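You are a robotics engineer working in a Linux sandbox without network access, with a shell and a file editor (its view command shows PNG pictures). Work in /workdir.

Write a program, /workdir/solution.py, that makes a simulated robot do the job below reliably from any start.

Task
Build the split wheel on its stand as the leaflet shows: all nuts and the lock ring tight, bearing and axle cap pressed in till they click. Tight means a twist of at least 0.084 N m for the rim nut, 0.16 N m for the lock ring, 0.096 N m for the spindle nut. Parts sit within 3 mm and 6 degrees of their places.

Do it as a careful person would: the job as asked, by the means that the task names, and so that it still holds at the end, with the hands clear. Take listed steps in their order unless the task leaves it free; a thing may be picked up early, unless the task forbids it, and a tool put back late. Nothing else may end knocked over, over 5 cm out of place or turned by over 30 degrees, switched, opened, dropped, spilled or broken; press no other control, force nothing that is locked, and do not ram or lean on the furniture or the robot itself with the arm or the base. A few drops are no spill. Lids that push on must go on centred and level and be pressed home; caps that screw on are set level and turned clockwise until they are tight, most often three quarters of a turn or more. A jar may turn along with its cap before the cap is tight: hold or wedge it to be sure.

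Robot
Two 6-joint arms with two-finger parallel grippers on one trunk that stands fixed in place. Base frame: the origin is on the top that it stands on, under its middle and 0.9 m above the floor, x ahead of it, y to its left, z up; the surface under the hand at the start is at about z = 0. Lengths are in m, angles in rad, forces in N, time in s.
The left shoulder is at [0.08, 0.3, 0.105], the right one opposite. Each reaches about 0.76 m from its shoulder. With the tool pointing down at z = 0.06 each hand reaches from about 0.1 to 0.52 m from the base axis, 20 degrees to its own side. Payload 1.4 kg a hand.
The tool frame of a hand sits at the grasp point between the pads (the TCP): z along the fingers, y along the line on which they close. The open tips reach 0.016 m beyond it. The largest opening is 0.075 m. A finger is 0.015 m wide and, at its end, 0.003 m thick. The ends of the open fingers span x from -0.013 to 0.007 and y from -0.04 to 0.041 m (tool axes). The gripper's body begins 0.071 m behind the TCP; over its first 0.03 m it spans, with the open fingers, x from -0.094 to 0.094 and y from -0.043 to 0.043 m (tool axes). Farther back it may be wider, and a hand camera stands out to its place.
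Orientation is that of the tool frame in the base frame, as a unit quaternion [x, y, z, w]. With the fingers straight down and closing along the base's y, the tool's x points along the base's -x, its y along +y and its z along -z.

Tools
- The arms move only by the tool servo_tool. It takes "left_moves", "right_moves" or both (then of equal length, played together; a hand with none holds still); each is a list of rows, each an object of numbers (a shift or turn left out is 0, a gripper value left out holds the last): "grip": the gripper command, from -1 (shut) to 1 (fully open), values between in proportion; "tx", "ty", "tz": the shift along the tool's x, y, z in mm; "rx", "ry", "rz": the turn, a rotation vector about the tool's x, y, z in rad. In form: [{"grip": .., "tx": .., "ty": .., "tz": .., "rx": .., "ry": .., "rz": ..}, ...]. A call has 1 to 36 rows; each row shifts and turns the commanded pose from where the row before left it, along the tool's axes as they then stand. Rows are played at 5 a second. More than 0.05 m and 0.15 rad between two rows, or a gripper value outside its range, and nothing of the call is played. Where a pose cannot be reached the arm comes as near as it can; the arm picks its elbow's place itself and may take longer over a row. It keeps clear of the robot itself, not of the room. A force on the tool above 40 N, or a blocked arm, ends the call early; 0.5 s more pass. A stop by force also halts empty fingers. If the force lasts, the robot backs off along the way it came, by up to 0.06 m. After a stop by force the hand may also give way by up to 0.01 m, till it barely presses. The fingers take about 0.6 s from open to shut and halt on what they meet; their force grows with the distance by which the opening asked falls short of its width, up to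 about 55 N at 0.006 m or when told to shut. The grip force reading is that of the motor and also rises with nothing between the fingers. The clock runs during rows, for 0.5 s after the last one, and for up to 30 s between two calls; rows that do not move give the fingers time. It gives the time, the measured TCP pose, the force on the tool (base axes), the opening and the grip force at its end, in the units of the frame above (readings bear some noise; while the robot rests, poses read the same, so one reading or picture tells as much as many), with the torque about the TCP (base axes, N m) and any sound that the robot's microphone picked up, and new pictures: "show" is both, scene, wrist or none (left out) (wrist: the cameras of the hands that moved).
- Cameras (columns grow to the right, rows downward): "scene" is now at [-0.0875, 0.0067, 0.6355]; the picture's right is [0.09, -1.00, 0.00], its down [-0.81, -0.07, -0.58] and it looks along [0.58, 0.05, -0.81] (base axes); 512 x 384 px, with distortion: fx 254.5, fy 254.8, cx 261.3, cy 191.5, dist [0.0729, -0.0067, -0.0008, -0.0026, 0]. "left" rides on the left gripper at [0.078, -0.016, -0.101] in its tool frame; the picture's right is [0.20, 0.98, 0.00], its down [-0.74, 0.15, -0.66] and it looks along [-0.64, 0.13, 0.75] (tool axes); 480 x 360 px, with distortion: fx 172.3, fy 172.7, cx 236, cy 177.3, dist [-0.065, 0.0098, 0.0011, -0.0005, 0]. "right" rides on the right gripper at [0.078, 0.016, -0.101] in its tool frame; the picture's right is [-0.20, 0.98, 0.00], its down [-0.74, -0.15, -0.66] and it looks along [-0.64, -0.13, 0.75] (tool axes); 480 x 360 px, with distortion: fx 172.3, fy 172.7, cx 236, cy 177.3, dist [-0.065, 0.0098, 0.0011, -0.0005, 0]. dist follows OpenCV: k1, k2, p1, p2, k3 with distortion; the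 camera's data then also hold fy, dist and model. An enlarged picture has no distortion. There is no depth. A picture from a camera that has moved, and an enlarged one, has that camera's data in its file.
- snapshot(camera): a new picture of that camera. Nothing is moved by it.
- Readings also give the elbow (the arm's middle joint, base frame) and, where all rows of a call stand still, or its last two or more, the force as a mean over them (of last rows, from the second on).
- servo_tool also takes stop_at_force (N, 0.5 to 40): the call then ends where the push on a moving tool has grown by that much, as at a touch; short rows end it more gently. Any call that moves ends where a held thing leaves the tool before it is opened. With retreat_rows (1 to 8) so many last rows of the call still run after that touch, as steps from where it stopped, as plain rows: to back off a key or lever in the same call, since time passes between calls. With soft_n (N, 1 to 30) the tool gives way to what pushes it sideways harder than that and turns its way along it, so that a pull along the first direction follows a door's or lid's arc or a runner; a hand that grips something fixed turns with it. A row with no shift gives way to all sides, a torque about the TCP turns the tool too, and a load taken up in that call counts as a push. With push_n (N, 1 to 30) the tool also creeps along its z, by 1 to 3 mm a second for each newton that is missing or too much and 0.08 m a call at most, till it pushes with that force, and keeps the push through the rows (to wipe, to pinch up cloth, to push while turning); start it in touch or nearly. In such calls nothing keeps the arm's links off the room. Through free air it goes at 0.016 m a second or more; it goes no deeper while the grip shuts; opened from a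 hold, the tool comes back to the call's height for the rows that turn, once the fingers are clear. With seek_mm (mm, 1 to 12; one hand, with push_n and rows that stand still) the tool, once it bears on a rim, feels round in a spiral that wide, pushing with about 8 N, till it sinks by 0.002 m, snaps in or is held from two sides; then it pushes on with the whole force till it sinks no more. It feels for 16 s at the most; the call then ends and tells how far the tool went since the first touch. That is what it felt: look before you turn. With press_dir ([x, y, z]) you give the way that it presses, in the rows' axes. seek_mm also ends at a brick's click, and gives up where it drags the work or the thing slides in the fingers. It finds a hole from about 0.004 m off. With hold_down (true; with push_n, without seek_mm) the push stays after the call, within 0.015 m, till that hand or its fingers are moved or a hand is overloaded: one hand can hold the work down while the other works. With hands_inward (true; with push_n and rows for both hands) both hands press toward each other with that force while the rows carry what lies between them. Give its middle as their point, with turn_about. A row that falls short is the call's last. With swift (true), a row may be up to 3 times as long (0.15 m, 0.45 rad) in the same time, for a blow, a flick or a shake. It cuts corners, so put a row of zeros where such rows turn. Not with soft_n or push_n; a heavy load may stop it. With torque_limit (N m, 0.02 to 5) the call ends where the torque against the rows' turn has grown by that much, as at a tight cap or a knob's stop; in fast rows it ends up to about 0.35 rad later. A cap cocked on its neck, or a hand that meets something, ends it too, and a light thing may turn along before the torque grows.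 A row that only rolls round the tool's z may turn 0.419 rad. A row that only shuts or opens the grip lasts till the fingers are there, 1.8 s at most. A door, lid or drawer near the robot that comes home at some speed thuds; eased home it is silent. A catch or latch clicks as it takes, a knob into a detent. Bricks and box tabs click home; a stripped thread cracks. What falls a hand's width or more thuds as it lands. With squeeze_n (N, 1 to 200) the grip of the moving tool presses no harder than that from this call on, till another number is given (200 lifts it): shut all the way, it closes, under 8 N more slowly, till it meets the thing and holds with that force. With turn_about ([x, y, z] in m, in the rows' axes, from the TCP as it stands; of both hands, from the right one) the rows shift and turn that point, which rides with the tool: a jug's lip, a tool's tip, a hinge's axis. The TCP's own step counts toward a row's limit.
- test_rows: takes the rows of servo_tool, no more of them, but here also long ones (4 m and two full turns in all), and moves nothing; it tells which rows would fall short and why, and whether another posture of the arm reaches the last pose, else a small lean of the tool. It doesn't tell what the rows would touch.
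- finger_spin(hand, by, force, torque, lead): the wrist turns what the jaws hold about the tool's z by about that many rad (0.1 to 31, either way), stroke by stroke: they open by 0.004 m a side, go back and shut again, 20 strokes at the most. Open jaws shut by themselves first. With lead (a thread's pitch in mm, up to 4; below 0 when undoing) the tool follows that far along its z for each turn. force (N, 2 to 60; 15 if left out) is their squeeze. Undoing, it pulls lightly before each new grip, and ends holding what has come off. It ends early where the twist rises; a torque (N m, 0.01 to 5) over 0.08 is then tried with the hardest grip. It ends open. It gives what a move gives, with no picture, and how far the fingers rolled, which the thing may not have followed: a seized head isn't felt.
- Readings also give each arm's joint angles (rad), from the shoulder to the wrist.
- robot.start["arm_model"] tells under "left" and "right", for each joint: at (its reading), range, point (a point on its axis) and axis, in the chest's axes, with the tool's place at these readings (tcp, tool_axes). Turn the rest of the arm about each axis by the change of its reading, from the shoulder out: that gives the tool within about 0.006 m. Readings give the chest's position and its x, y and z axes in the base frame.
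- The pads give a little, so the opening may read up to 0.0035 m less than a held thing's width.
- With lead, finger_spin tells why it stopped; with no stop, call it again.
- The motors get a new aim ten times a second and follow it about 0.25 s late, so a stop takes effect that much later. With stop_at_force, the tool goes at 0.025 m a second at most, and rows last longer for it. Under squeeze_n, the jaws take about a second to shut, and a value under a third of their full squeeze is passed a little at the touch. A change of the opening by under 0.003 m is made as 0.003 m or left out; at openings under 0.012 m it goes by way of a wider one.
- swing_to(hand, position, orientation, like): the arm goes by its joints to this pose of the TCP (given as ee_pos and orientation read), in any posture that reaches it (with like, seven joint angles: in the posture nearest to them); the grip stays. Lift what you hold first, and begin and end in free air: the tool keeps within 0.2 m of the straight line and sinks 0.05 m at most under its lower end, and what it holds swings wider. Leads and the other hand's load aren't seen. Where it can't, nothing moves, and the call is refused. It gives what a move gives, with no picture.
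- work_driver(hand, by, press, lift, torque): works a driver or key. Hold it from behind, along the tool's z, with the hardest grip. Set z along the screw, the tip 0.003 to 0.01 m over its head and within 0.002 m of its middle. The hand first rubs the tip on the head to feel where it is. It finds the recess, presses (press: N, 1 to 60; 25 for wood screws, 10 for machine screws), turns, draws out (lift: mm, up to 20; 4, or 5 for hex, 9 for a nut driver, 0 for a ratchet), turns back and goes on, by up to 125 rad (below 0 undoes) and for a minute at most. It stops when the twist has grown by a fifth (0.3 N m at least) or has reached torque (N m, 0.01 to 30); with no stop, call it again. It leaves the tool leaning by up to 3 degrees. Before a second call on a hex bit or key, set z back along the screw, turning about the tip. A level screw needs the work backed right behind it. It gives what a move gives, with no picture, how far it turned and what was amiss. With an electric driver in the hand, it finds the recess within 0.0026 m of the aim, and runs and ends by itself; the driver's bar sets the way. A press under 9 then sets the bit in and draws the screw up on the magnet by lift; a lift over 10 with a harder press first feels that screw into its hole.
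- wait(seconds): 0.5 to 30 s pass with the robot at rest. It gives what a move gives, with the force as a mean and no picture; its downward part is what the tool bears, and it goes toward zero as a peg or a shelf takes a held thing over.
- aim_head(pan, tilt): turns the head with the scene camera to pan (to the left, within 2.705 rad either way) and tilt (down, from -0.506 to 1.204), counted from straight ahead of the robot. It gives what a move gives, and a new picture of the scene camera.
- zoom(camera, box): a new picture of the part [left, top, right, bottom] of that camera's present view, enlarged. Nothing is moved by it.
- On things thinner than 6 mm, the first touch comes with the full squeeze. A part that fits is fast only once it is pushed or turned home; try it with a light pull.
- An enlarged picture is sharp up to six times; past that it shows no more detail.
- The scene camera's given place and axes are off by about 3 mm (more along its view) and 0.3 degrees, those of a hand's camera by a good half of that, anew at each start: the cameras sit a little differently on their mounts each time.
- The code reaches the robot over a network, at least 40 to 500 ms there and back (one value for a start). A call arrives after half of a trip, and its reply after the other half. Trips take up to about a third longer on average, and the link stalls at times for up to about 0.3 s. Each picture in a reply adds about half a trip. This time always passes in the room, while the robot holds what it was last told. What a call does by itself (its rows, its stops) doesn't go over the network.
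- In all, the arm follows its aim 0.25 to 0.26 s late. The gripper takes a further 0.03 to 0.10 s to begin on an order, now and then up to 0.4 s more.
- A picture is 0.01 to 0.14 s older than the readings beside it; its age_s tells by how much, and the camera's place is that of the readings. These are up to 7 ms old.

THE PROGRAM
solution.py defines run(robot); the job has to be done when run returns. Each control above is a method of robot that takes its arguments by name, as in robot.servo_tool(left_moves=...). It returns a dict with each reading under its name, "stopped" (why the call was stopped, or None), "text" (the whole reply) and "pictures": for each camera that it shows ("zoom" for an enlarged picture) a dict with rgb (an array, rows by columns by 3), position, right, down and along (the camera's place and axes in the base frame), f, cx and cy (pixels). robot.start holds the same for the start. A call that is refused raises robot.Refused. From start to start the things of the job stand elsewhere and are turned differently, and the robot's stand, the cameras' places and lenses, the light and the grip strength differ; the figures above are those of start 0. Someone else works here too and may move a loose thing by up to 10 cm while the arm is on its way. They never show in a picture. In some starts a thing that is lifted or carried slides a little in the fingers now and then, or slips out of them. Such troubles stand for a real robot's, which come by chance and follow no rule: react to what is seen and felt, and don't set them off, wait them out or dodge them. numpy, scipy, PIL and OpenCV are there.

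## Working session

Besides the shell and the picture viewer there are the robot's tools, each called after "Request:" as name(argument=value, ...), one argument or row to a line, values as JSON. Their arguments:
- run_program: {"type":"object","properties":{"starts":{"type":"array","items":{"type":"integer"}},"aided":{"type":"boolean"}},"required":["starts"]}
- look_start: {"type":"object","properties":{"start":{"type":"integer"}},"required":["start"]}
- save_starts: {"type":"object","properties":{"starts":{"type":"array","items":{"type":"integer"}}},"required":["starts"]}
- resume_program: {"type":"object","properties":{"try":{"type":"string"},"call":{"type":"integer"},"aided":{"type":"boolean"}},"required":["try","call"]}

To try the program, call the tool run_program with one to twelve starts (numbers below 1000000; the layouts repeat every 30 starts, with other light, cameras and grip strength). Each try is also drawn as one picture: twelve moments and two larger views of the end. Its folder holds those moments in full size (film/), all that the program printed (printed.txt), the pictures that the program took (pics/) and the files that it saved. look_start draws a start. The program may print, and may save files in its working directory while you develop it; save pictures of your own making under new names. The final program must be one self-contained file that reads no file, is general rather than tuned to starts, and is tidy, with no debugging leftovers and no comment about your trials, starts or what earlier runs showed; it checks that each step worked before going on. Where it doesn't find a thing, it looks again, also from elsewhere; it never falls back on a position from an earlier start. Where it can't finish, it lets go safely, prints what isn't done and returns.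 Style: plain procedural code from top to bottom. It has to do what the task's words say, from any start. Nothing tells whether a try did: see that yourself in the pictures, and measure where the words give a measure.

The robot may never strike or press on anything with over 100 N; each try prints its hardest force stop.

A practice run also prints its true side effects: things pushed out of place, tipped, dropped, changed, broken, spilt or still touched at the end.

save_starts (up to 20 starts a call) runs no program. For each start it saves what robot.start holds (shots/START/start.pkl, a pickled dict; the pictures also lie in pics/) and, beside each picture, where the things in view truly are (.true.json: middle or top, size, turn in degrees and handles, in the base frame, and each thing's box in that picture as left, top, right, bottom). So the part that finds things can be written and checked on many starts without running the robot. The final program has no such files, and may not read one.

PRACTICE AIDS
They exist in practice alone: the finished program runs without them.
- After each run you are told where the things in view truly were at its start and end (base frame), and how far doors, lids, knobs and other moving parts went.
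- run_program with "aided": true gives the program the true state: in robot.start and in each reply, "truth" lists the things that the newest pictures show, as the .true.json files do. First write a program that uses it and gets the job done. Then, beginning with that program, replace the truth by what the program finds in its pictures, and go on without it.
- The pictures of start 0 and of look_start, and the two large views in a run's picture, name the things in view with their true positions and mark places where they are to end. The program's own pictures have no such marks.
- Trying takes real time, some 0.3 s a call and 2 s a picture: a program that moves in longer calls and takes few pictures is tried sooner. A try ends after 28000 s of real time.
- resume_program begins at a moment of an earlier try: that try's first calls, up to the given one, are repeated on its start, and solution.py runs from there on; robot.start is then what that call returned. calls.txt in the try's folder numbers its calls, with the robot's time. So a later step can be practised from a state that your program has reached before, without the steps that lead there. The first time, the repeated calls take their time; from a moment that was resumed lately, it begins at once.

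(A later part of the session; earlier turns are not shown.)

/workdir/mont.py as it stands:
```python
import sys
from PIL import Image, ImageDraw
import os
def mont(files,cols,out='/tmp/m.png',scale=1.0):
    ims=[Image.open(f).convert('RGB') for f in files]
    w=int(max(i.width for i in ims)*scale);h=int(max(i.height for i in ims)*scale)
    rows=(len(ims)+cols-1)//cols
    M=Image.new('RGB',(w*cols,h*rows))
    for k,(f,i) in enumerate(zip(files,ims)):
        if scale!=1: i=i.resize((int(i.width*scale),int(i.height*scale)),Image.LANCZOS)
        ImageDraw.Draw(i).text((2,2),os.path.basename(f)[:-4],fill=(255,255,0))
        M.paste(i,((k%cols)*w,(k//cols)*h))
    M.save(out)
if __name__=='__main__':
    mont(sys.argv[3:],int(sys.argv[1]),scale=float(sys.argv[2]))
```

```bash
cd /workdir; cut -c1-330 runs/009_start0/log.txt | grep -v '  > servo' 
```

```text
   1    4.6 travel right [ 170. -470.  170.] miss [ 0.2  -0.4  -1.    0.03  0.01 -0.16]  0.6s
   2    4.6 mount right True [ 2.77  0.2  -0.54]
   3    8.7 travel left [170. 470. 150.] miss [ 0.3  -0.4  -0.3  -0.03  0.01  0.16]  0.5s
   4    8.7 mount left True [ 1.65 -0.89  3.57]
   5   13.3 travel left [270. 270. 150.] miss [-1.1  -1.   -0.1  -0.02 -0.12 -0.34]  0.4s
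   6   13.3 look f=404 m=0.86 n=652 dtool [-0.13  0.01  0.45 -0.61  1.85  1.3 ] sd [0.29 0.38 0.27] 0.2s
   7   16.4 travel left [250. 140. 170.] miss [ 1.08  0.07  1.53  0.14 -0.04 -0.08]  0.4s
   8   16.4 look f=441 m=0.81 n=899 dtool [-1.21  2.11 -1.58  0.88  0.06 -0.13] sd [0.24 0.2  0.22] 0.3s
   8   16.4 CHECKPOINT tyre
   8   16.4 PLAN tyre left 1.4960036401139887 0.0
   9   21.6 travel left [304.15 368.09  76.  ] miss [-1.84  1.53 -3.77 -0.03  0.16  0.52]  0.4s
  10   21.6 look f=263 m=0.92 n=447 dtool [ 1.55 -1.56 -0.04  0.2  -0.05  0.  ] sd [0.34 0.42 0.32] | tyre m=0.98 n=322 d [ 0.09 -0.55  0.03  0.    0.    0.  ] 0.2s
  11   23.3 move [ -3.3    2.54 -19.7   -0.23   0.21   0.51] miss [-0.96 -0.68  0.02 -0.45  0.31 -0.17] lag [-0.98 -0.69 -0.05] 
  12   23.3 look f=249 m=0.89 n=433 dtool [ 0.05 -0.04  0.4  -0.13 -0.09  0.05] sd [0.29 0.34 0.27] | tyre m=0.95 n=299 d [ 0.06 -0.1  -0.01  0.    0.    0.  ] 0.2s
  13   24.9 move [ -0.95  -0.74 -15.39  -0.32   0.4   -0.22] miss [ 0.08 -0.31  0.38  0.11 -0.23 -0.12] lag [-0.87 -1.03  0.38] 
  14   24.9 look f=234 m=0.88 n=429 dtool [ 0.34  0.36 -0.03 -0.06 -0.07  0.05] sd [0.23 0.29 0.25] | tyre m=0.92 n=278 d [-0.    0.04 -0.02  0.    0.    0.  ] 0.1s
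  15   26.0 move [-0.27 -0.64  0.39  0.17 -0.17 -0.17] miss [ 0.73 -0.06  0.88  0.29 -0.26 -0.06] lag [-0.09 -1.12  1.31] 
  16   26.8 move [ 0.73 -0.06  0.88  0.29 -0.26 -0.06] miss [-0.23 -0.6   0.24 -0.21  0.01 -0.05] lag [-0.32 -1.7   1.54] 
  17   27.6 move [-0.23 -0.6   0.24 -0.21  0.01 -0.05] miss [-0.24  0.2   0.52 -0.09 -0.09 -0.06] lag [-0.55 -1.48  2.07] 
  19   31.2 move [ 0.  0. 31.  0.  0.  0.] miss [ 1.41 -2.7   7.63 -0.95 -0.81 -0.09] lag [ 1.14 -4.4   9.16] 
  20   31.2 look f=238 m=0.84 n=143 dtool [ 0.16  0.31 -0.    0.09  0.06 -0.04] sd [0.33 0.39 0.46] | held m=0.90 n=270 d [-3.62  0.11 -0.19  0.06  0.12 -0.  ] 0.1s
  20   31.2 grip [-5.55  0.72 -0.87 -0.03 -0.2  -0.51] true [(array([327., 299.,  49.]), 1, -87.0)] [325.9  298.09  30.87]
  21   38.2 travel left [289.73 164.23 177.1 ] miss [-0.17 -5.79  7.75 -2.07 -0.85  0.09]  0.6s
  22   38.2 look f=236 m=0.77 n=415 dtool [ 1.    2.46 -0.2   0.2  -0.06 -0.01] sd [0.38 0.25 0.35] | held m=0.89 n=268 d [ 0.   -0.16  0.07  0.13 -0.09 -0.  ] 0.3s
  23   39.7 move [-1.14 -8.15  8.19 -2.17 -0.68  0.1 ] miss [-1.34 -0.9   0.84 -0.77 -0.16 -0.14] lag [-1.33 -0.89  0.87] 
  24   39.7 look f=236 m=0.79 n=401 dtool [-0.21  0.14  0.01  0.06  0.04 -0.05] sd [0.39 0.27 0.38] | held m=0.96 n=267 d [-0.04 -0.05  0.02  0.04 -0.07 -0.  ] 0.3s
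  25   41.0 move [-1.14 -1.02  0.9  -0.8  -0.12 -0.09] miss [-0.42 -0.19 -1.43  0.07  0.33 -0.1 ] lag [-1.75 -1.08 -0.59] 
  26   41.0 look f=236 m=0.80 n=428 dtool [-0.81 -0.25 -0.22 -0.01  0.12 -0.06] sd [0.38 0.26 0.37] | held m=0.93 n=267 d [ 0.01 -0.03 -0.04  0.09  0.02  0.  ] 0.3s
  27   44.9 move [  0.39   0.04 -81.24   0.17   0.21  -0.04] miss [ 1.41  1.82 -1.61  0.27 -0.06  0.39] lag [-0.35  0.77 -2.23] 
  28   44.9 look f=237 m=0.74 n=384 dtool [ 0.82  0.83 -0.08  0.02 -0.07  0.24] sd [0.21 0.13 0.23] | held m=0.91 n=247 d [ 0.04  0.09  0.04 -0.13 -0.    0.  ] 0.3s
  29   46.2 move [ 0.63  0.99 -1.66  0.13 -0.02  0.15] miss [ 0.49  0.98  1.    0.04 -0.26  0.03] lag [ 0.17  1.77 -1.21] 
  30   46.2 look f=236 m=0.70 n=380 dtool [-0.22  0.04  0.4   0.02  0.02 -0.05] sd [0.21 0.12 0.22] | held m=0.90 n=242 d [ 0.04 -0.02  0.02  0.02  0.06 -0.  ] 0.3s
  31   47.6 move [ 0.72  0.95  0.64  0.05 -0.33  0.08] miss [ 0.02 -0.23  0.74 -0.08 -0.12 -0.15] lag [ 0.21  1.54 -0.44] 
  32   47.6 look f=236 m=0.71 n=380 dtool [-0.81 -0.8  -0.71  0.02 -0.03 -0.13] sd [0.21 0.13 0.21] | held m=0.89 n=240 d [ 0.03 -0.01  0.02  0.01  0.03 -0.  ] 0.3s
  33   49.0 move [ 0.84  0.57  1.48 -0.09 -0.11 -0.02] miss [ 1.35  0.06  1.78 -0.07 -0.22 -0.02] lag [1.57 1.64 1.35] 
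  34   49.0 look f=237 m=0.69 n=383 dtool [ 0.44 -0.17  0.28 -0.02 -0.03  0.03] sd [0.2  0.12 0.22] | held m=0.90 n=240 d [ 0.02  0.01 -0.    0.01  0.02 -0.  ] 0.3s
  35   50.4 move [ 0.92  0.21  1.51 -0.03 -0.21 -0.05] miss [-0.37  0.85 -0.67  0.05  0.02 -0.05] lag [1.2  2.5  0.67] 
  36   50.4 look f=237 m=0.72 n=382 dtool [0.07 0.13 0.25 0.   0.01 0.01] sd [0.2  0.12 0.22] | held m=0.89 n=245 d [-0.  0. -0.  0. -0. -0.] 0.2s
  37   51.6 move [-0.45  0.72 -0.92  0.05  0.01 -0.06] miss [-0.82 -0.24 -0.83  0.07  0.01 -0.06] lag [ 0.35  2.21 -0.15] 
  38   51.6 look f=236 m=0.72 n=384 dtool [-0.1   0.06 -0.02  0.01  0.04  0.01] sd [0.2  0.12 0.22] | held m=0.91 n=246 d [-0.   -0.04 -0.01 -0.01 -0.04  0.  ] 0.3s
  39   53.0 move [-0.71 -0.25 -0.82  0.04  0.01 -0.07] miss [-0.73 -0.26 -0.82  0.04  0.02 -0.07] lag [-0.38  1.91 -0.97] 
  39   53.0 lined [ 0.83  0.27 35.37 -0.04 -0.02  0.07] [(array([315.,  92.,  81.]), 0, -87.0)]
  39   53.0 CHECKPOINT tyre lined
  40   54.2 move [-0.73 -0.26 -7.32  0.04  0.02 -0.07] miss [ 0.29  0.05 -0.31  0.01  0.24  0.17] lag [-0.1   1.96 -1.3 ] 
  41   54.2 look f=236 m=0.74 n=374 dtool [ 0.76  0.83 -0.25  0.06  0.07  0.13] sd [0.2  0.12 0.22] | held m=0.87 n=236 d [-0.    0.04 -0.03 -0.06 -0.04  0.  ] 0.3s
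  41   54.2 down 28.0 [ 0.53  0.84 28.09  0.13 -0.2  -0.04] [(array([314.,  93.,  74.]), 0, -87.0)]
  42   56.3 move [ -0.45  -0.77 -15.17  -0.13   0.2    0.04] miss [ 0.49  0.63 -1.43 -0.05  0.44  0.14] lag [ 0.09  2.56 -2.46] 
  43   56.3 look f=236 m=0.75 n=374 dtool [ 0.32 -0.06 -0.18 -0.01 -0.08 -0.05] sd [0.18 0.1  0.2 ] | held m=0.87 n=189 d [ 0.08  0.02  0.04  0.01  0.13 -0.  ] 0.3s
  43   56.3 down 13.000000000000002 [-0.18 -0.74 14.39 -0.   -0.39 -0.19] [(array([313.,  91.,  61.]), 0, -87.0)]
  45   60.7 move [ 0.    0.   80.09  0.    0.    0.  ] miss [-0.61  3.69 -6.6   2.47  1.55  0.03] lag [-1.07  5.47 -7.81] 
  46   60.7 look f=316 m=0.84 n=1051 dtool [-0.72 -1.18  0.23 -0.18  0.03 -0.25] sd [0.2  0.15 0.24] | tyre m=0.85 n=259 d [-0.17 -0.69 -0.1  -0.33  0.06  0.  ] 0.3s
  46   60.7 RESULT tyre True [-0.17 -0.69 -0.1  -0.33  0.06  0.  ] [(array([314.,  92.,  47.]), 0, -87.0)]
  46   60.7 CHECKPOINT outer rim
  46   60.7 PLAN outer rim left 2.0090213303806053 26.0
  47   66.9 travel left [ 347.97 -173.97   59.45] miss [ -0.43   8.33 -19.22   2.54   1.27   0.33]  0.5s
  48   66.9 look f=319 m=0.74 n=472 dtool [ 0.54  0.35  0.4   0.   -0.28  0.03] sd [0.5  0.69 0.31] | outer rim m=0.74 n=418 d [-0.14 -0.98  0.01  0.    0.    0.24] 0.2s
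  49   69.4 move [ -1.13   6.98 -35.62   2.53   1.55   0.54] miss [ 0.99  1.57 -2.96  0.25  0.17  0.05] lag [ 0.99  1.49 -3.04] 
  50   69.4 look f=328 m=0.77 n=470 dtool [-0.31 -0.75 -0.32  0.1  -0.02 -0.02] sd [0.37 0.47 0.25] | outer rim m=0.77 n=414 d [-0.02  0.03  0.11  0.    0.    0.13] 0.2s
  51   70.8 move [ 1.27  2.35 -8.74  0.15  0.19  0.2 ] miss [-0.04  0.06  0.51  0.04  0.2   0.12] lag [ 0.93  1.57 -2.56] 
  52   70.8 look f=323 m=0.69 n=465 dtool [-1.43 -0.87  0.11  0.04  0.03 -0.1 ] sd [0.36 0.46 0.24] | outer rim m=0.71 n=407 d [0.13 0.3  0.04 0.   0.   0.01] 0.2s
  53   72.0 move [1.52 1.22 0.44 0.01 0.16 0.24] miss [ 1.48  0.43  1.08 -0.14 -0.04 -0.02] lag [ 2.45  2.05 -1.49] 
  54   72.8 move [ 1.48  0.43  1.08 -0.14 -0.04 -0.02] miss [-2.45 -0.96 -0.57  0.02  0.11 -0.38] lag [-0.03  1.02 -2.02] 
  55   73.6 move [-2.45 -0.96 -0.57  0.02  0.11 -0.38] miss [-0.74  0.1  -0.54  0.2  -0.19 -0.05] lag [-0.82  1.1  -2.55] 
  57   76.7 move [ 0.   0.  22.2  0.   0.   0. ] miss [ 1.93 -6.2  10.15 -1.85 -1.12 -0.2 ] lag [ 1.95 -4.85  8.5 ] 
  58   76.7 look f=383 m=0.72 n=39 dtool [-0.22  0.05  0.16 -0.08  0.05 -0.05] sd [0.45 0.67 0.46] | held m=0.80 n=429 d [ 0.4   0.32  0.27 -0.23 -0.05  0.11] 0.2s
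  58   76.7 grip [ 1.61  0.32  0.35 -0.66 -0.23  0.22] true [(array([ 349., -171.,   30.]), 2, -90.0)] [ 349.02 -171.35   20.83]
  59   84.2 travel left [311.    95.06 171.29] miss [ 3.85 -4.22  8.48 -1.58 -1.76  0.04]  0.6s
  60   84.2 look f=384 m=0.81 n=223 dtool [-0.58 -0.13 -0.83  0.08  0.15 -0.26] sd [0.24 0.19 0.23] | held m=0.40 n=423 d [ 1.22 -0.15  0.53  0.75  1.33 -0.68] 0.4s
  60   84.2 Traceback (most recent call last):
  File "solution.py", line 1064, in run
    arm,part,plan=carry(world,kind,place);release(world,arm,part,place)
                  ~~~~~^^^^^^^^^^^^^^^^^^
  File "solution.py", line 1031, in carry
    assert line_up(world,arm,raised(plan.goal,place.rise),about(place.top),1*MM),'line'
           ~~~~~~~^^^^^^^^^^^^^^^^^^^^^^^^^^^^^^^^^^^^^^^^^^^^^^^^^^^^^^^^^^^^^^
AssertionError: line

  60   84.2 CHECKPOINT end
```

```bash
cd /workdir && python3 mont.py 4 1 runs/009_start0/v*.jpg
```

```text
(no output)
```

View /tmp/m.png

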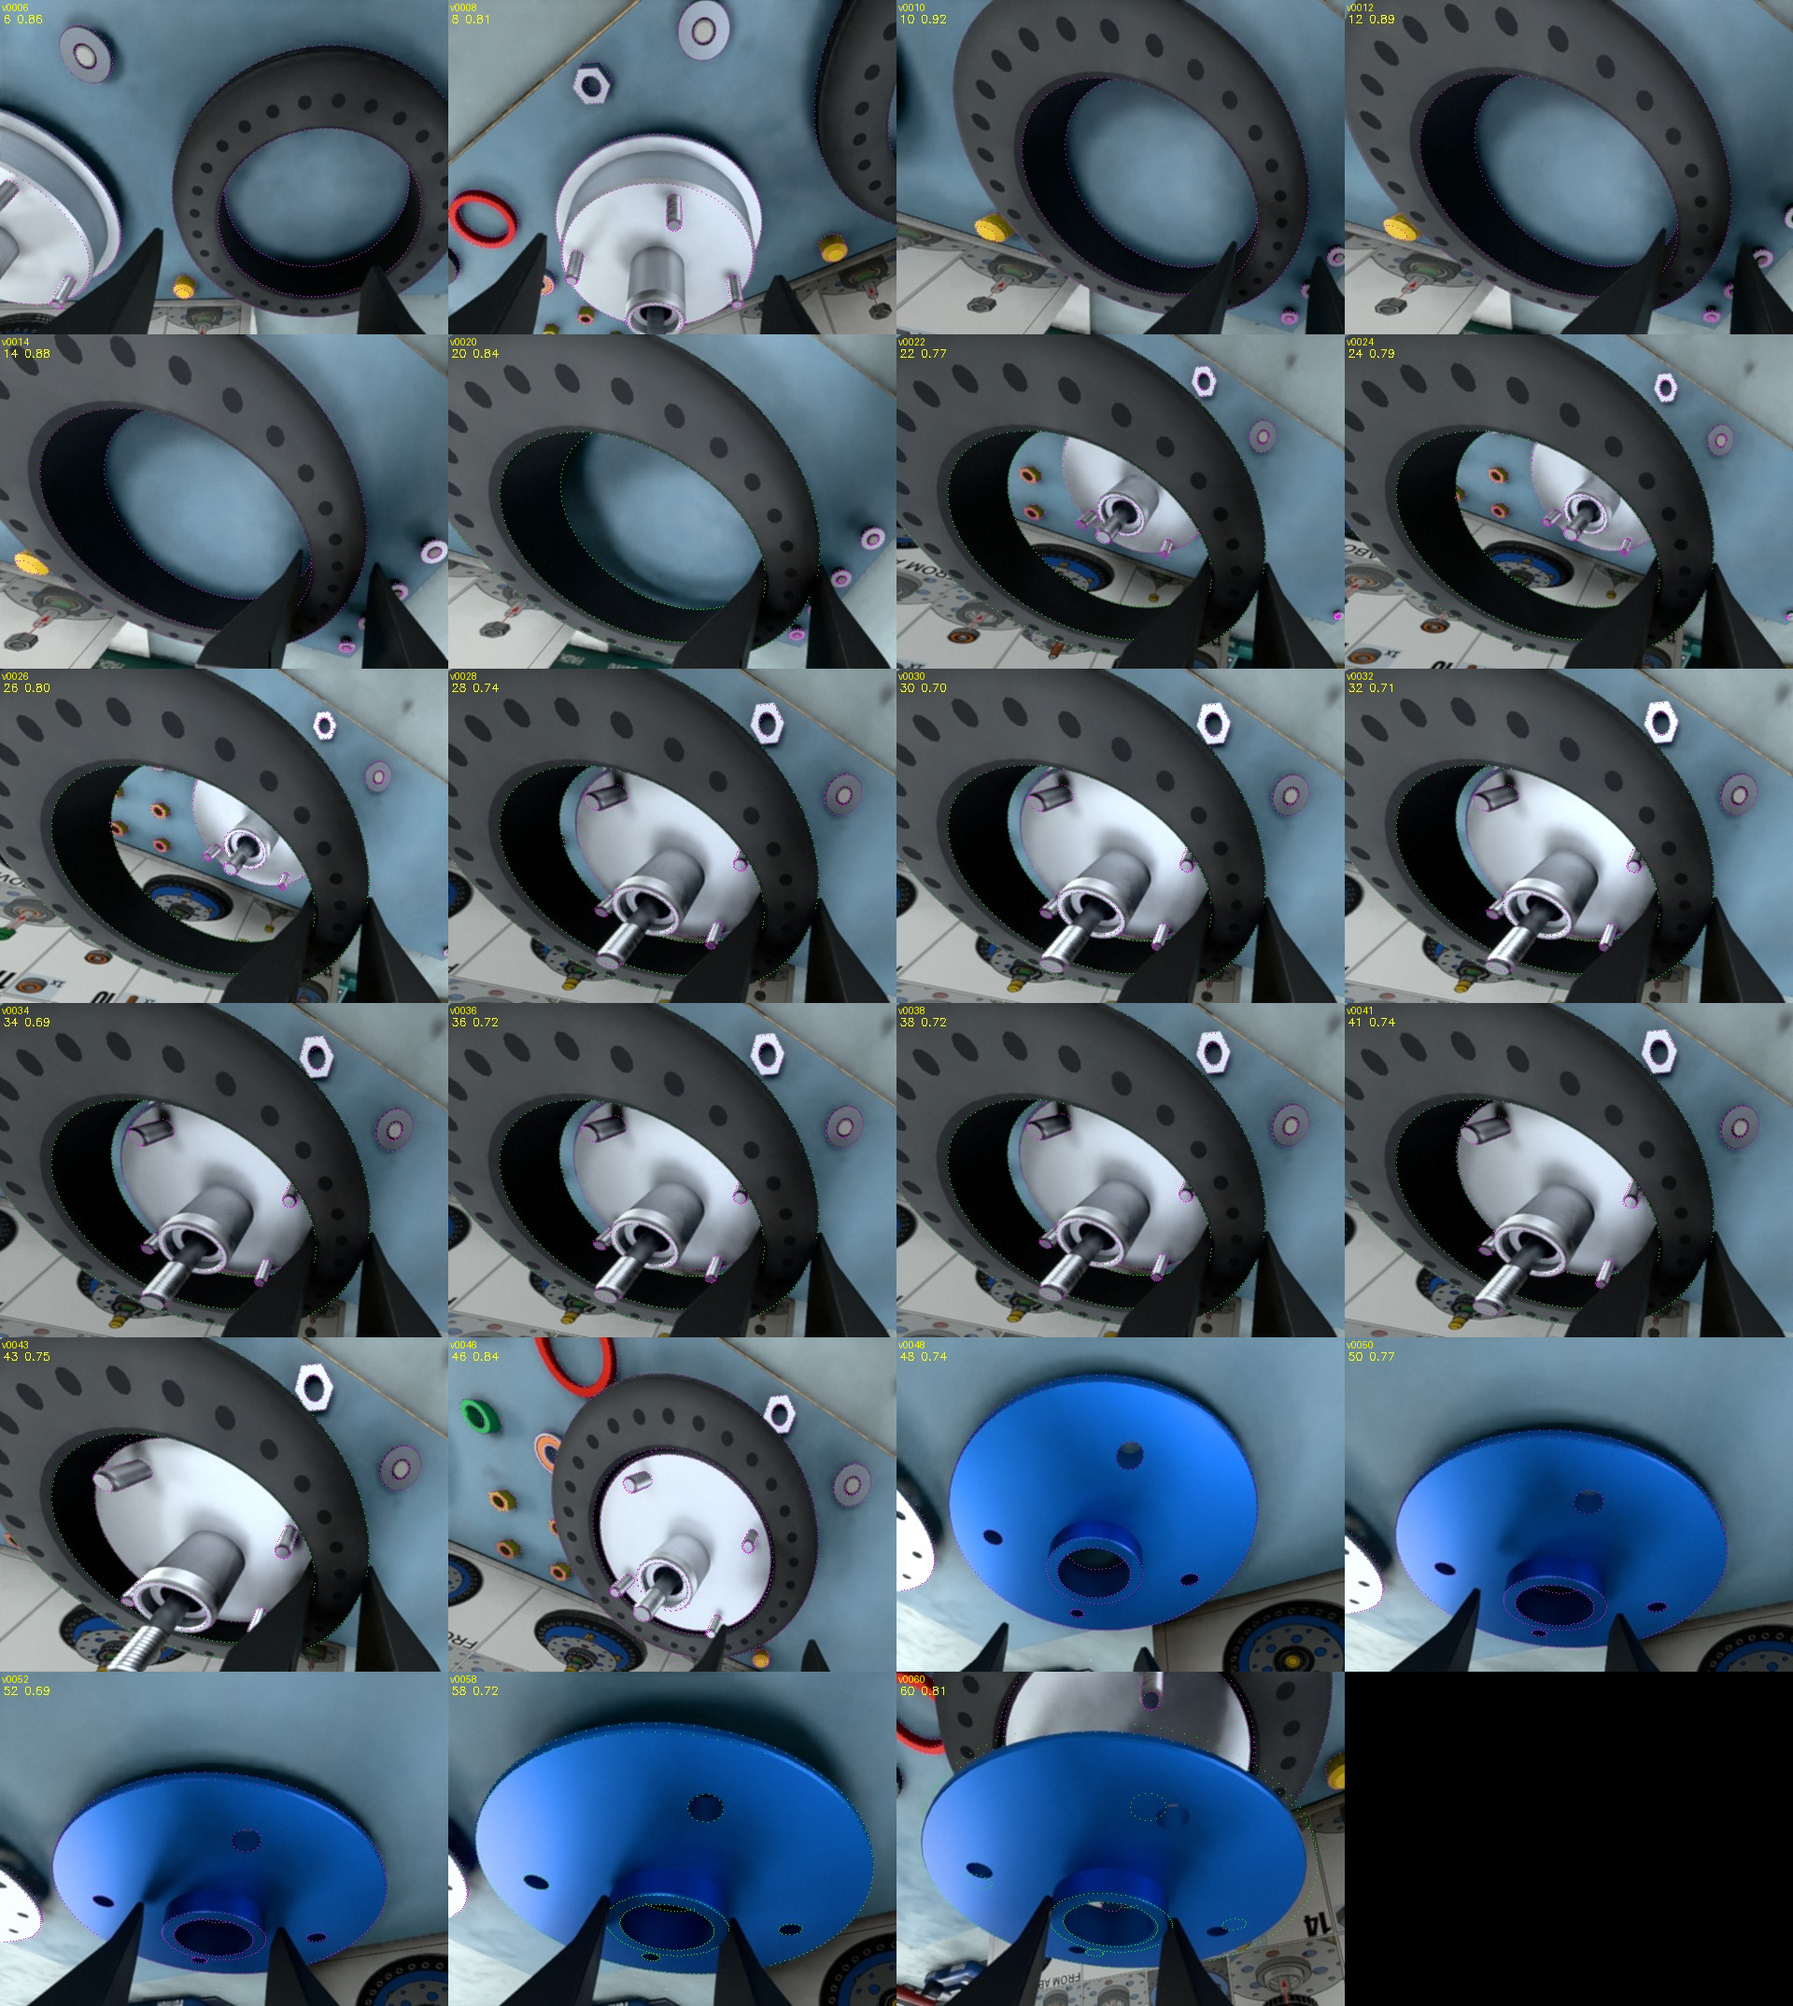

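```bash
cd /workdir && cut -c1-420 runs/009_start1/log.txt | tail -n +12 | grep -v '  > servo'; echo; cut -c1-250 runs/009_start2/log.txt | tail -n +12 | grep -v '  > servo'
```

```text
   8   16.6 look f=444 m=0.89 n=901 dtool [-0.56  5.35 -0.41  0.76 -0.08  0.  ] sd [0.23 0.19 0.21] 0.3s
   8   16.6 CHECKPOINT rim nut
   8   16.6 PLAN rim nut left 1.9140678621574079 0.0
   9   22.0 travel left [360. -18.  50.] miss [-0.36  0.37 -2.42 -0.02  0.03 -0.28]  0.4s
  10   22.0 look f=808 m=0.80 n=440 dtool [-2.72 -2.09 -0.35  0.33  0.07 -0.11] sd [0.22 0.28 0.34] | rim nut m=0.95 n=147 d [-0.09 -0.01  0.17  0.    0.   -0.17] 0.2s
  11   23.8 move [  2.27   2.45 -17.91  -0.35  -0.05  -0.34] miss [ 0.91 -0.31  1.15 -0.23 -0.02  0.17] lag [ 0.95 -0.24  1.22] 
  12   23.8 look f=813 m=0.86 n=308 dtool [-0.85 -0.88 -0.16  0.05 -0.06 -0.15] sd [0.17 0.25 0.3 ] | rim nut m=0.94 n=163 d [ 0.13  0.28  0.04  0.    0.   -0.02] 0.2s
  13   25.1 move [ 1.89  0.85 -4.65 -0.28  0.04  0.31] miss [-0.73  0.26 -2.08 -0.13  0.23  0.31] lag [ 0.25 -0.02 -0.87] 
  14   25.1 look f=814 m=0.87 n=304 dtool [ 0.21  0.05 -0.25  0.02  0.01  0.02] sd [0.16 0.24 0.3 ] | rim nut m=0.96 n=163 d [0.05 0.03 0.08 0.   0.   0.06] 0.2s
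  15   26.3 move [-0.89  0.25 -1.76 -0.15  0.22  0.35] miss [ 0.15  0.09  0.73  0.08 -0.17 -0.08] lag [ 0.39  0.09 -0.14] 
  16   27.1 move [ 0.15  0.09  0.73  0.08 -0.17 -0.08] miss [-0.03 -0.28  1.6   0.08 -0.18 -0.08] lag [ 0.32 -0.19  1.49] 
  17   28.1 move [-0.03 -0.28  1.6   0.08 -0.18 -0.08] miss [ 0.43  0.66  1.06 -0.09  0.13  0.09] lag [0.76 0.52 2.52] 
  19   33.1 move [ 0.  0. 22.  0.  0.  0.] miss [ 0.89 -1.01  1.8   0.04  0.16 -0.  ] lag [ 1.21 -1.12  3.31] 
  20   33.1 look f=814 m=0.71 n=262 dtool [-0.58  0.38  0.34  0.06  0.15  0.05] sd [0.2  0.26 0.33] | held m=0.93 n=97 d [-1.24  0.09 -0.5  -0.39 -0.31 -0.27] 0.2s
  20   33.1 grip [-1.15  0.09 -0.47 -0.23 -0.4  -0.2 ] true [(array([358., -18.,  34.]), 0, -90.0), (array([360., -62.,  14.]), 0, -90.0), (array([402., -18.,  14.]), 0, -90.0), (array([402., -62.,  14.]), 0, -90.0)] [358.56 -17.7   30.32]
  22   46.3 travel left [277.66 127.08 106.84] miss [-0.63 -0.54 -0.9  -0.03  0.28  0.07]  0.7s
  23   46.3 look f=811 m=0.89 n=188 dtool [ 1.05 -0.04 -0.01  0.1  -0.15 -0.1 ] sd [0.2  0.08 0.2 ] | held m=0.84 n=97 d [ 0.04 -0.05  0.01 -0.07 -0.03 -0.19] 0.2s
  24   47.5 move [-1.65 -0.42 -0.88 -0.21  0.44 -0.03] miss [-0.17 -0.25  0.76 -0.17  0.11 -0.03] lag [-0.17 -0.23  0.78] 
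  25   47.5 look f=811 m=0.85 n=166 dtool [ 0.21  0.51  0.07  0.05 -0.06  0.03] sd [0.21 0.09 0.21] | held m=0.82 n=97 d [ 0.    0.01 -0.01 -0.05 -0.05 -0.04] 0.2s
  26   48.7 move [-0.37 -0.75 -2.82 -0.29  0.2  -0.1 ] miss [ 0.43  0.23 -0.51  0.09 -0.1  -0.12] lag [ 0.28 -0.    0.28] 
  27   48.7 look f=811 m=0.86 n=147 dtool [ 0.1   0.09 -0.06 -0.01 -0.04  0.03] sd [0.21 0.1  0.21] | held m=0.92 n=98 d [-0.03  0.08 -0.02  0.09  0.07 -0.19] 0.1s
  27   48.7 lined [-0.35 -0.09 14.86 -0.2   0.11  0.33] [(array([279., 128.,  90.]), 1, 45.0), (array([360., -62.,  14.]), 0, -90.0), (array([402., -18.,  14.]), 0, -90.0), (array([402., -62.,  14.]), 0, -90.0)]
  27   48.7 CHECKPOINT rim nut lined
  28   50.2 move [ 0.31  0.03 -4.87  0.2  -0.11 -0.33] miss [ 0.37  0.07  0.35  0.2  -0.01  0.02] lag [0.62 0.05 0.61] 
  29   50.2 look f=813 m=0.90 n=136 dtool [ 0.26 -0.17 -0.04 -0.07  0.01  0.02] sd [0.18 0.09 0.19] | held m=0.86 n=88 d [-0.05 -0.03  0.16  0.11  0.24  0.  ] 0.1s
  29   50.2 down 10.0 [-0.07 -0.34  9.44 -0.44  0.22 -0.01] [(array([279., 128.,  84.]), 1, 44.0), (array([360., -62.,  14.]), 0, -90.0), (array([402., -18.,  14.]), 0, -90.0), (array([402., -62.,  14.]), 0, -90.0)]
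  29   50.2 CHECKPOINT spin
  30  109.7   > finger_spin l 0 {'by': 1.5, 'lead': 1.25} F [1.4 0.5 0.5] Tq [0.   0.03 0.  ] w 0.0 gf 43.3 z 95.7 q5,7 [1.17 0.63] the grip shut on nothing fingers rolled: 0.367 | strokes: 3 | stopped: the grip shut on nothing
  30  109.7 spun joint angles: [-0.991, -0.213, 0.0, 1.82, 1.389, 1.576, 0.009] | right_elbow: [0.0399, -0.2699, 0.363] | chest position: [0.0001, -0.0, 0.1051] | chest axes: [[1.0, 0.0, 0.0], [0.0, 1.0, 0.0], [0.0, 0.0, 1.0]] | head pan, tilt: [0.07, 0.974] | fingers rolled: 0.367 | strokes: 3 | stopped: the grip shut on nothing [293.44 156.42  94.99]
  31  109.7 look f=814 m=0.45 n=255 dtool [ 0.17  0.24 -0.35 -0.06 -0.04  0.02] sd [0.21 0.08 0.34] | rim nut m=0.23 n=48 d [ -1.37   1.12  -1.94  -0.14  -0.36 -14.45] 0.3s
  31  109.7 nut [ 15.48  29.24   5.89   1.34   0.95 131.89] [(array([279., 128.,  82.]), 0, 16.0), (array([360., -62.,  14.]), 0, -90.0), (array([402., -18.,  14.]), 0, -90.0), (array([402., -62.,  14.]), 0, -90.0)]
  32  112.3   > finger_spin l 0 {'by': 3.1, 'lead': 1.25} F [-0.3 -0.5 -0.3] Tq [0.02 0.02 0.  ] w 0.0 gf 42.9 z 95.7 q5,7 [1.17 0.63] the jaws are shut, and hold nothing fingers rolled: 0.0 | strokes: 0 | stopped: the jaws are shut, and hold nothing
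  32  112.3 spun les: [-0.991, -0.213, 0.0, 1.82, 1.389, 1.576, 0.009] | right_elbow: [0.0399, -0.2699, 0.363] | chest position: [0.0001, -0.0, 0.1051] | chest axes: [[1.0, 0.0, 0.0], [0.0, 1.0, 0.0], [0.0, 0.0, 1.0]] | head pan, tilt: [0.07, 0.974] | fingers rolled: 0.0 | strokes: 0 | stopped: the jaws are shut, and hold nothing [293.61 156.66  94.64]
  33  112.3 look f=814 m=0.50 n=229 dtool [-0.12  0.   -0.11 -0.03 -0.02  0.03] sd [0.19 0.08 0.32] | rim nut m=0.48 n=21 d [ -0.13   0.44   0.1   -0.06  -0.01 -18.1 ] 0.3s
  33  112.3 nut [ 15.48  29.24   5.89   1.34   0.95 131.89] [(array([279., 128.,  82.]), 0, 16.0), (array([360., -62.,  14.]), 0, -90.0), (array([402., -18.,  14.]), 0, -90.0), (array([402., -62.,  14.]), 0, -90.0)]
  34  115.0   > finger_spin l 0 {'by': 6.3, 'lead': 1.25} F [ 1.  -0.5  0.8] Tq [-0.01 -0.01 -0.01] w 0.0 gf 43.8 z 95.6 q5,7 [1.17 0.63] the jaws are shut, and hold nothing fingers rolled: 0.0 | strokes: 0 | stopped: the jaws are shut, and hold nothing
  34  115.0 spun les: [-0.993, -0.213, 0.0, 1.82, 1.389, 1.576, 0.007] | right_elbow: [0.0399, -0.2699, 0.363] | chest position: [0.0001, -0.0, 0.1051] | chest axes: [[1.0, 0.0, 0.0], [0.0, 1.0, 0.0], [0.0, 0.0, 1.0]] | head pan, tilt: [0.07, 0.974] | fingers rolled: 0.0 | strokes: 0 | stopped: the jaws are shut, and hold nothing [293.48 156.67  94.43]
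  35  115.0 look f=814 m=0.48 n=255 dtool [ 0.15  0.05  0.07  0.01  0.01 -0.06] sd [0.18 0.07 0.32] | rim nut m=0.28 n=47 d [ -1.29   1.05  -1.49  -0.24  -0.01 -14.5 ] 0.2s
  35  115.0 nut [ 15.48  29.24   5.89   1.34   0.95 131.89] [(array([279., 128.,  82.]), 0, 16.0), (array([360., -62.,  14.]), 0, -90.0), (array([402., -18.,  14.]), 0, -90.0), (array([402., -62.,  14.]), 0, -90.0)]
  35  115.0 CHECKPOINT end

   8   17.7 look f=440 m=0.90 n=919 dtool [-0.06 -4.31 -1.88  0.73 -0.18 -0.  ] sd [0.21 0.17 0.2 ] 0.3s
   8   17.7 CHECKPOINT spacer tube
   8   17.7 PLAN spacer tube left 2.252677098096187 18.0
   9   23.8 travel left [ 238.96 -154.12   78.38] miss [-1.79  0.28  3.58 -0.63  0.03  0.09]  0.4s
  10   23.8 look f=802 m=0.71 n=198 dtool [ 0.1   1.52  1.08  0.2  -0.13 -0.01] sd [0.57 0.77 0.48] | spacer tube m=0.65 n=161 d [-0.57  0.14 -0.11  0.    0.    0.  ] 0.1s
  11   25.6 move [ -2.46  -1.1  -13.61  -0.83   0.16   0.1 ] miss [ 0.07 -0.27 -1.53 -0.18  0.23  0.03] lag [ 0.02 -0.31 -1.54] 
  12   25.6 look f=807 m=0.68 n=219 dtool [-0.12  0.15 -0.09  0.07  0.02  0.07] sd [0.38 0.6  0.32] | spacer tube m=0.64 n=171 d [ 0.2   0.14 -0.12  0.    0.    0.  ] 0.1s
  13   27.3 move [ 0.4  -0.28 -8.57 -0.25  0.21 -0.05] miss [ 0.87  0.87 -0.87  0.15 -0.23 -0.05] lag [ 0.85  0.54 -2.42] 
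  14   27.3 look f=810 m=0.68 n=220 dtool [-0.68  0.09 -0.72  0.02 -0.02 -0.05] sd [0.34 0.53 0.26] | spacer tube m=0.64 n=177 d [ 0.02  0.07 -0.02  0.    0.    0.  ] 0.1s
  15   28.7 move [ 1.57  0.85 -0.17  0.13 -0.21 -0.  ] miss [ 1.12 -0.1   2.03 -0.03 -0.23 -0.01] lag [ 1.99  0.47 -0.41] 
  16   29.6 move [ 1.12 -0.1   2.03 -0.03 -0.23 -0.01] miss [ 0.51 -0.4   2.01 -0.14  0.   -0.05] lag [2.53 0.1  1.6 ] 
  17   30.6 move [ 0.51 -0.4   2.01 -0.14  0.   -0.05] miss [ 0.07  0.37 -1.51  0.08  0.11 -0.05] lag [2.57 0.43 0.11] 
  19   34.5 move [ 0.  0. 23.  0.  0.  0.] miss [-0.81 -0.15 -5.72  0.24  0.1  -0.1 ] lag [ 1.65 -0.17 -4.05] 
  20   34.5 look f=810 m=0.86 n=202 dtool [-0.49 -2.3   0.78 -0.12  0.06 -0.25] sd [0.33 0.44 0.4 ] | held m=0.59 n=139 d [ 0.2   1.03  0.24 -1.2   0.05  0.  ] 0.1s
  20   34.5 grip [ 0.97  1.03  3.08 -1.08  0.25 -0.3 ] true [(array([ 240., -158.,   59.]), 2, -89.0)] [ 241.12 -159.72   37.97]
  21   40.8 travel left [310.85  94.89 191.6 ] miss [-1.9   1.92 -2.53  0.19 -0.07  0.46]  0.4s
  22   40.8 look f=761 m=0.88 n=542 dtool [-0.75 -1.07 -0.03  0.16 -0.   -0.15] sd [0.18 0.11 0.22] | held m=0.75 n=131 d [-0.02 -0.01 -0.03 -0.26 -1.06  0.  ] 0.2s
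  23   42.4 move [-0.35  2.51 -2.47  0.62  0.84  0.51] miss [-0.08 -2.22 -0.03  0.32  0.16 -0.27] lag [-0.03 -2.17  0.05] 
  24   42.4 look f=804 m=0.89 n=509 dtool [ 0.02 -0.03  0.2  -0.03 -0.09 -0.06] sd [0.18 0.11 0.22] | held m=0.75 n=138 d [-0.04 -0.04 -0.12  0.13 -0.26 -0.  ] 0.2s
  25   44.0 move [ 0.   -2.4  -0.33  0.62  0.34 -0.18] miss [ 0.45 -0.64  0.02  0.12  0.3  -0.23] lag [ 0.42 -2.81  0.13] 
  26   44.0 look f=804 m=0.90 n=478 dtool [ 1.05  1.22  0.12 -0.08 -0.03  0.14] sd [0.18 0.11 0.22] | held m=0.74 n=138 d [ 0.05  0.   -0.14  0.06 -0.11 -0.  ] 0.2s
  27   45.5 move [-0.51 -2.03 -0.21  0.32  0.36 -0.35] miss [-0.79  0.03  0.2  -0.11 -0.18  0.13] lag [-0.35 -2.79  0.32] 
  28   45.5 look f=803 m=0.91 n=479 dtool [-0.16 -0.06 -0.19  0.05  0.03  0.09] sd [0.18 0.11 0.21] | held m=0.72 n=139 d [ 0.02 -0.07 -0.11 -0.03 -0.08  0.  ] 0.2s
  29   47.1 move [-0.48  0.08 -3.21 -0.12 -0.13  0.03] miss [ 0.16  0.76 -2.67 -0.18 -0.23  0.14] lag [-0.23 -2.11 -2.37] 
  30   47.1 look f=803 m=0.90 n=492 dtool [-0.03  0.09 -0.34 -0.02 -0.03  0.03] sd [0.17 0.11 0.21] | held m=0.69 n=139 d [ 0.05  0.   -0.11 -0.   -0.04  0.  ] 0.2s
  31   48.7 move [ 0.26  0.58 -2.42 -0.14 -0.17  0.1 ] miss [ 0.84 -0.13  1.78  0.08 -0.03 -0.15] lag [ 0.6 -2.2 -0.6] 
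  32   48.7 look f=804 m=0.92 n=496 dtool [-0.12 -0.23  0.16  0.06  0.04 -0.11] sd [0.15 0.1  0.19] | held m=0.69 n=141 d [ 0.04 -0.01 -0.09 -0.   -0.04  0.  ] 0.3s
  33   50.3 move [ 1.04  0.04  1.55  0.05 -0.04 -0.04] miss [ 0.73  0.16  0.01  0.1   0.08 -0.  ] lag [ 1.32 -2.03 -0.57] 
  34   50.3 look f=804 m=0.92 n=482 dtool [ 0.02 -0.17  0.04 -0.05 -0.02  0.03] sd [0.16 0.1  0.2 ] | held m=0.74 n=140 d [ 0.02 -0.02 -0.05  0.   -0.04  0.  ] 0.2s
  35   51.9 move [ 0.77  0.3  -0.07  0.18  0.12 -0.03] miss [ 0.36 -0.11 -0.47  0.19  0.1  -0.18] lag [ 1.68 -2.13 -1.02] 
  36   51.9 look f=804 m=0.91 n=502 dtool [-0.36 -0.36 -0.02  0.04  0.04 -0.17] sd [0.16 0.1  0.2 ] | held m=0.74 n=140 d [ 0.07  0.02 -0.1   0.01 -0.    0.  ] 0.2s
  37   53.4 move [ 0.77  0.16 -0.52  0.16  0.05 -0.01] miss [ 0.77  0.37 -0.21  0.01 -0.01 -0.02] lag [ 2.44 -1.77 -1.23] 
  38   53.4 look f=804 m=0.90 n=490 dtool [ 0.1   0.11  0.01 -0.09 -0.01 -0.01] sd [0.17 0.1  0.21] | held m=0.74 n=140 d [ 0.02  0.   -0.03  0.   -0.01  0.  ] 0.2s
  39   55.0 move [ 0.69  0.24 -0.25  0.1   0.01 -0.01] miss [-0.1   0.75  0.61 -0.28 -0.18  0.33] lag [ 2.32 -1.05 -0.66] 
  40   55.0 look f=804 m=0.92 n=493 dtool [ 0.29  0.33  0.12  0.05 -0.04  0.14] sd [0.16 0.1  0.19] | held m=0.73 n=140 d [ 0.02 -0.01 -0.05  0.   -0.01  0.  ] 0.2s
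  40   55.0 lined [ 0.23 -0.13 80.04  0.32  0.15 -0.2 ] [(array([313.,  93., 158.]), 1, -60.0)]
  40   55.0 CHECKPOINT spacer tube lined
  41   56.9 move [-0.36  0.39 -6.05 -0.32 -0.15  0.2 ] miss [-1.39  0.09  1.05 -0.15 -0.09  0.1 ] lag [ 0.94 -0.94  0.39] 
  42   56.9 look f=804 m=0.92 n=508 dtool [-0.77 -0.97 -0.13  0.05  0.01 -0.15] sd [0.13 0.09 0.19] | held m=0.74 n=140 d [ 0.05 -0.04 -0.35 -0.01 -0.32  0.  ] 0.3s
  42   56.9 down 74.0 [ 0.4  -0.8  73.13 -0.02 -0.13 -0.24] [(array([313.,  92., 151.]), 1, -60.0)]
  43   62.1 move [ -0.29   0.78 -54.63   0.02   0.13   0.24] miss [-0.68 -0.21 -0.58  0.06  0.23  0.22] lag [ 1.65 -1.27 -1.19] 
  44   62.1 look f=805 m=0.94 n=374 dtool [ 0.22 -0.33  0.31 -0.05  0.04  0.  ] sd [0.09 0.07 0.11] | held m=0.65 n=54 d [-0.24 -0.15 -0.25  0.1   0.5   0.  ] 0.2s
  44   62.1 down 18.5 [ 1.05 -0.44 19.71  0.17  0.23 -0.26] [(array([314.,  92.,  97.]), 1, -60.0)]
  46   66.1 move [ 0.    0.   33.95  0.    0.    0.  ] miss [-0.19 -1.25 -1.19  0.12  0.34  0.02] lag [ 2.13 -2.3  -1.75] 
  47   66.1 look f=785 m=0.88 n=521 dtool [-0.42 -0.04 -0.27 -0.05 -0.07  0.07] sd [0.1  0.08 0.11] | spacer tube m=0.64 n=59 d [-0.02  0.05 -0.49 -0.21 -0.05  0.  ] 0.2s
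  47   66.1 RESULT spacer tube True [-0.02  0.05 -0.49 -0.21 -0.05  0.  ] [(array([314.,  93.,  78.]), 0, -54.0)]
  47   66.1 CHECKPOINT hub bearing
  47   66.1 PLAN hub bearing left 2.025992760161812 10.0
  48   71.1 travel left [306.4  -20.4   50.97] miss [-3.11  1.42 -5.81  0.59  0.51  0.04]  0.4s
  49   71.1 look f=803 m=0.72 n=427 dtool [ 0.63 -0.77 -0.68  0.04  0.07 -0.04] sd [0.23 0.24 0.27] | hub bearing m=0.69 n=307 d [-0.45  0.54  0.07  0.    0.    0.  ] 0.3s
  50   73.3 move [ -4.19   2.73 -21.07   0.54   0.44   0.08] miss [-1.11 -0.22  1.13 -0.09  0.07  0.01] lag [-1.1  -0.19  1.16] 
  51   73.3 look f=813 m=0.61 n=379 dtool [ 0.48  0.67  0.03 -0.02 -0.06  0.04] sd [0.22 0.31 0.29] | hub bearing m=0.58 n=340 d [ 0.02 -0.19  0.01  0.    0.    0.  ] 0.2s
  52   74.8 move [-1.58 -1.07 -4.89 -0.06  0.13 -0.03] miss [ 0.48 -1.99  0.32 -0.44 -0.22 -0.19] lag [-0.61 -2.15  1.45] 
  53   74.8 look f=814 m=0.60 n=376 dtool [ 0.09 -0.22  0.08 -0.04 -0.01  0.01] sd [0.22 0.31 0.31] | hub bearing m=0.58 n=347 d [-0.11 -0.41  0.08  0.    0.    0.  ] 0.2s
  54   76.4 move [ 0.28 -2.18  0.31 -0.4  -0.21 -0.2 ] miss [-0.63  0.23  1.48  0.19  0.05 -0.02] lag [-1.21 -1.9   2.94] 
  55   77.4 move [-0.63  0.23  1.48  0.19  0.05 -0.02] miss [-0.52  0.02  1.38  0.19  0.05 -0.02] lag [-1.71 -1.85  4.34] 
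  56   78.4 move [-0.52  0.02  1.38  0.19  0.05 -0.02] miss [ 1.24  0.58 -0.84 -0.31  0.01 -0.06] lag [-0.51 -1.3   3.43] 
  58   81.7 move [ 0.  0. 22.  0.  0.  0.] miss [ 2.34 -0.33  3.66 -0.34 -0.23 -0.02] lag [ 0.66 -2.13  7.89] 
  59   81.7 look f=814 m=0.85 n=253 dtool [ 0.33  0.37 -0.37  0.07  0.05  0.02] sd [0.29 0.25 0.28] | held m=0.52 n=280 d [-0.15  0.15  0.23 -0.27  2.26  0.03] 0.2s
  59   81.7 Traceback (most recent call last):
  File "solution.py", line 1075, in run
    arm,part,plan=carry(world,kind,place);release(world,arm,part,place)
                  ~~~~~^^^^^^^^^^^^^^^^^^
  File "solution.py", line 1027, in carry
    assert pick(world,part,plan),'pick'
           ~~~~^^^^^^^^^^^^^^^^^
AssertionError: pick

  59   81.7 CHECKPOINT end
```

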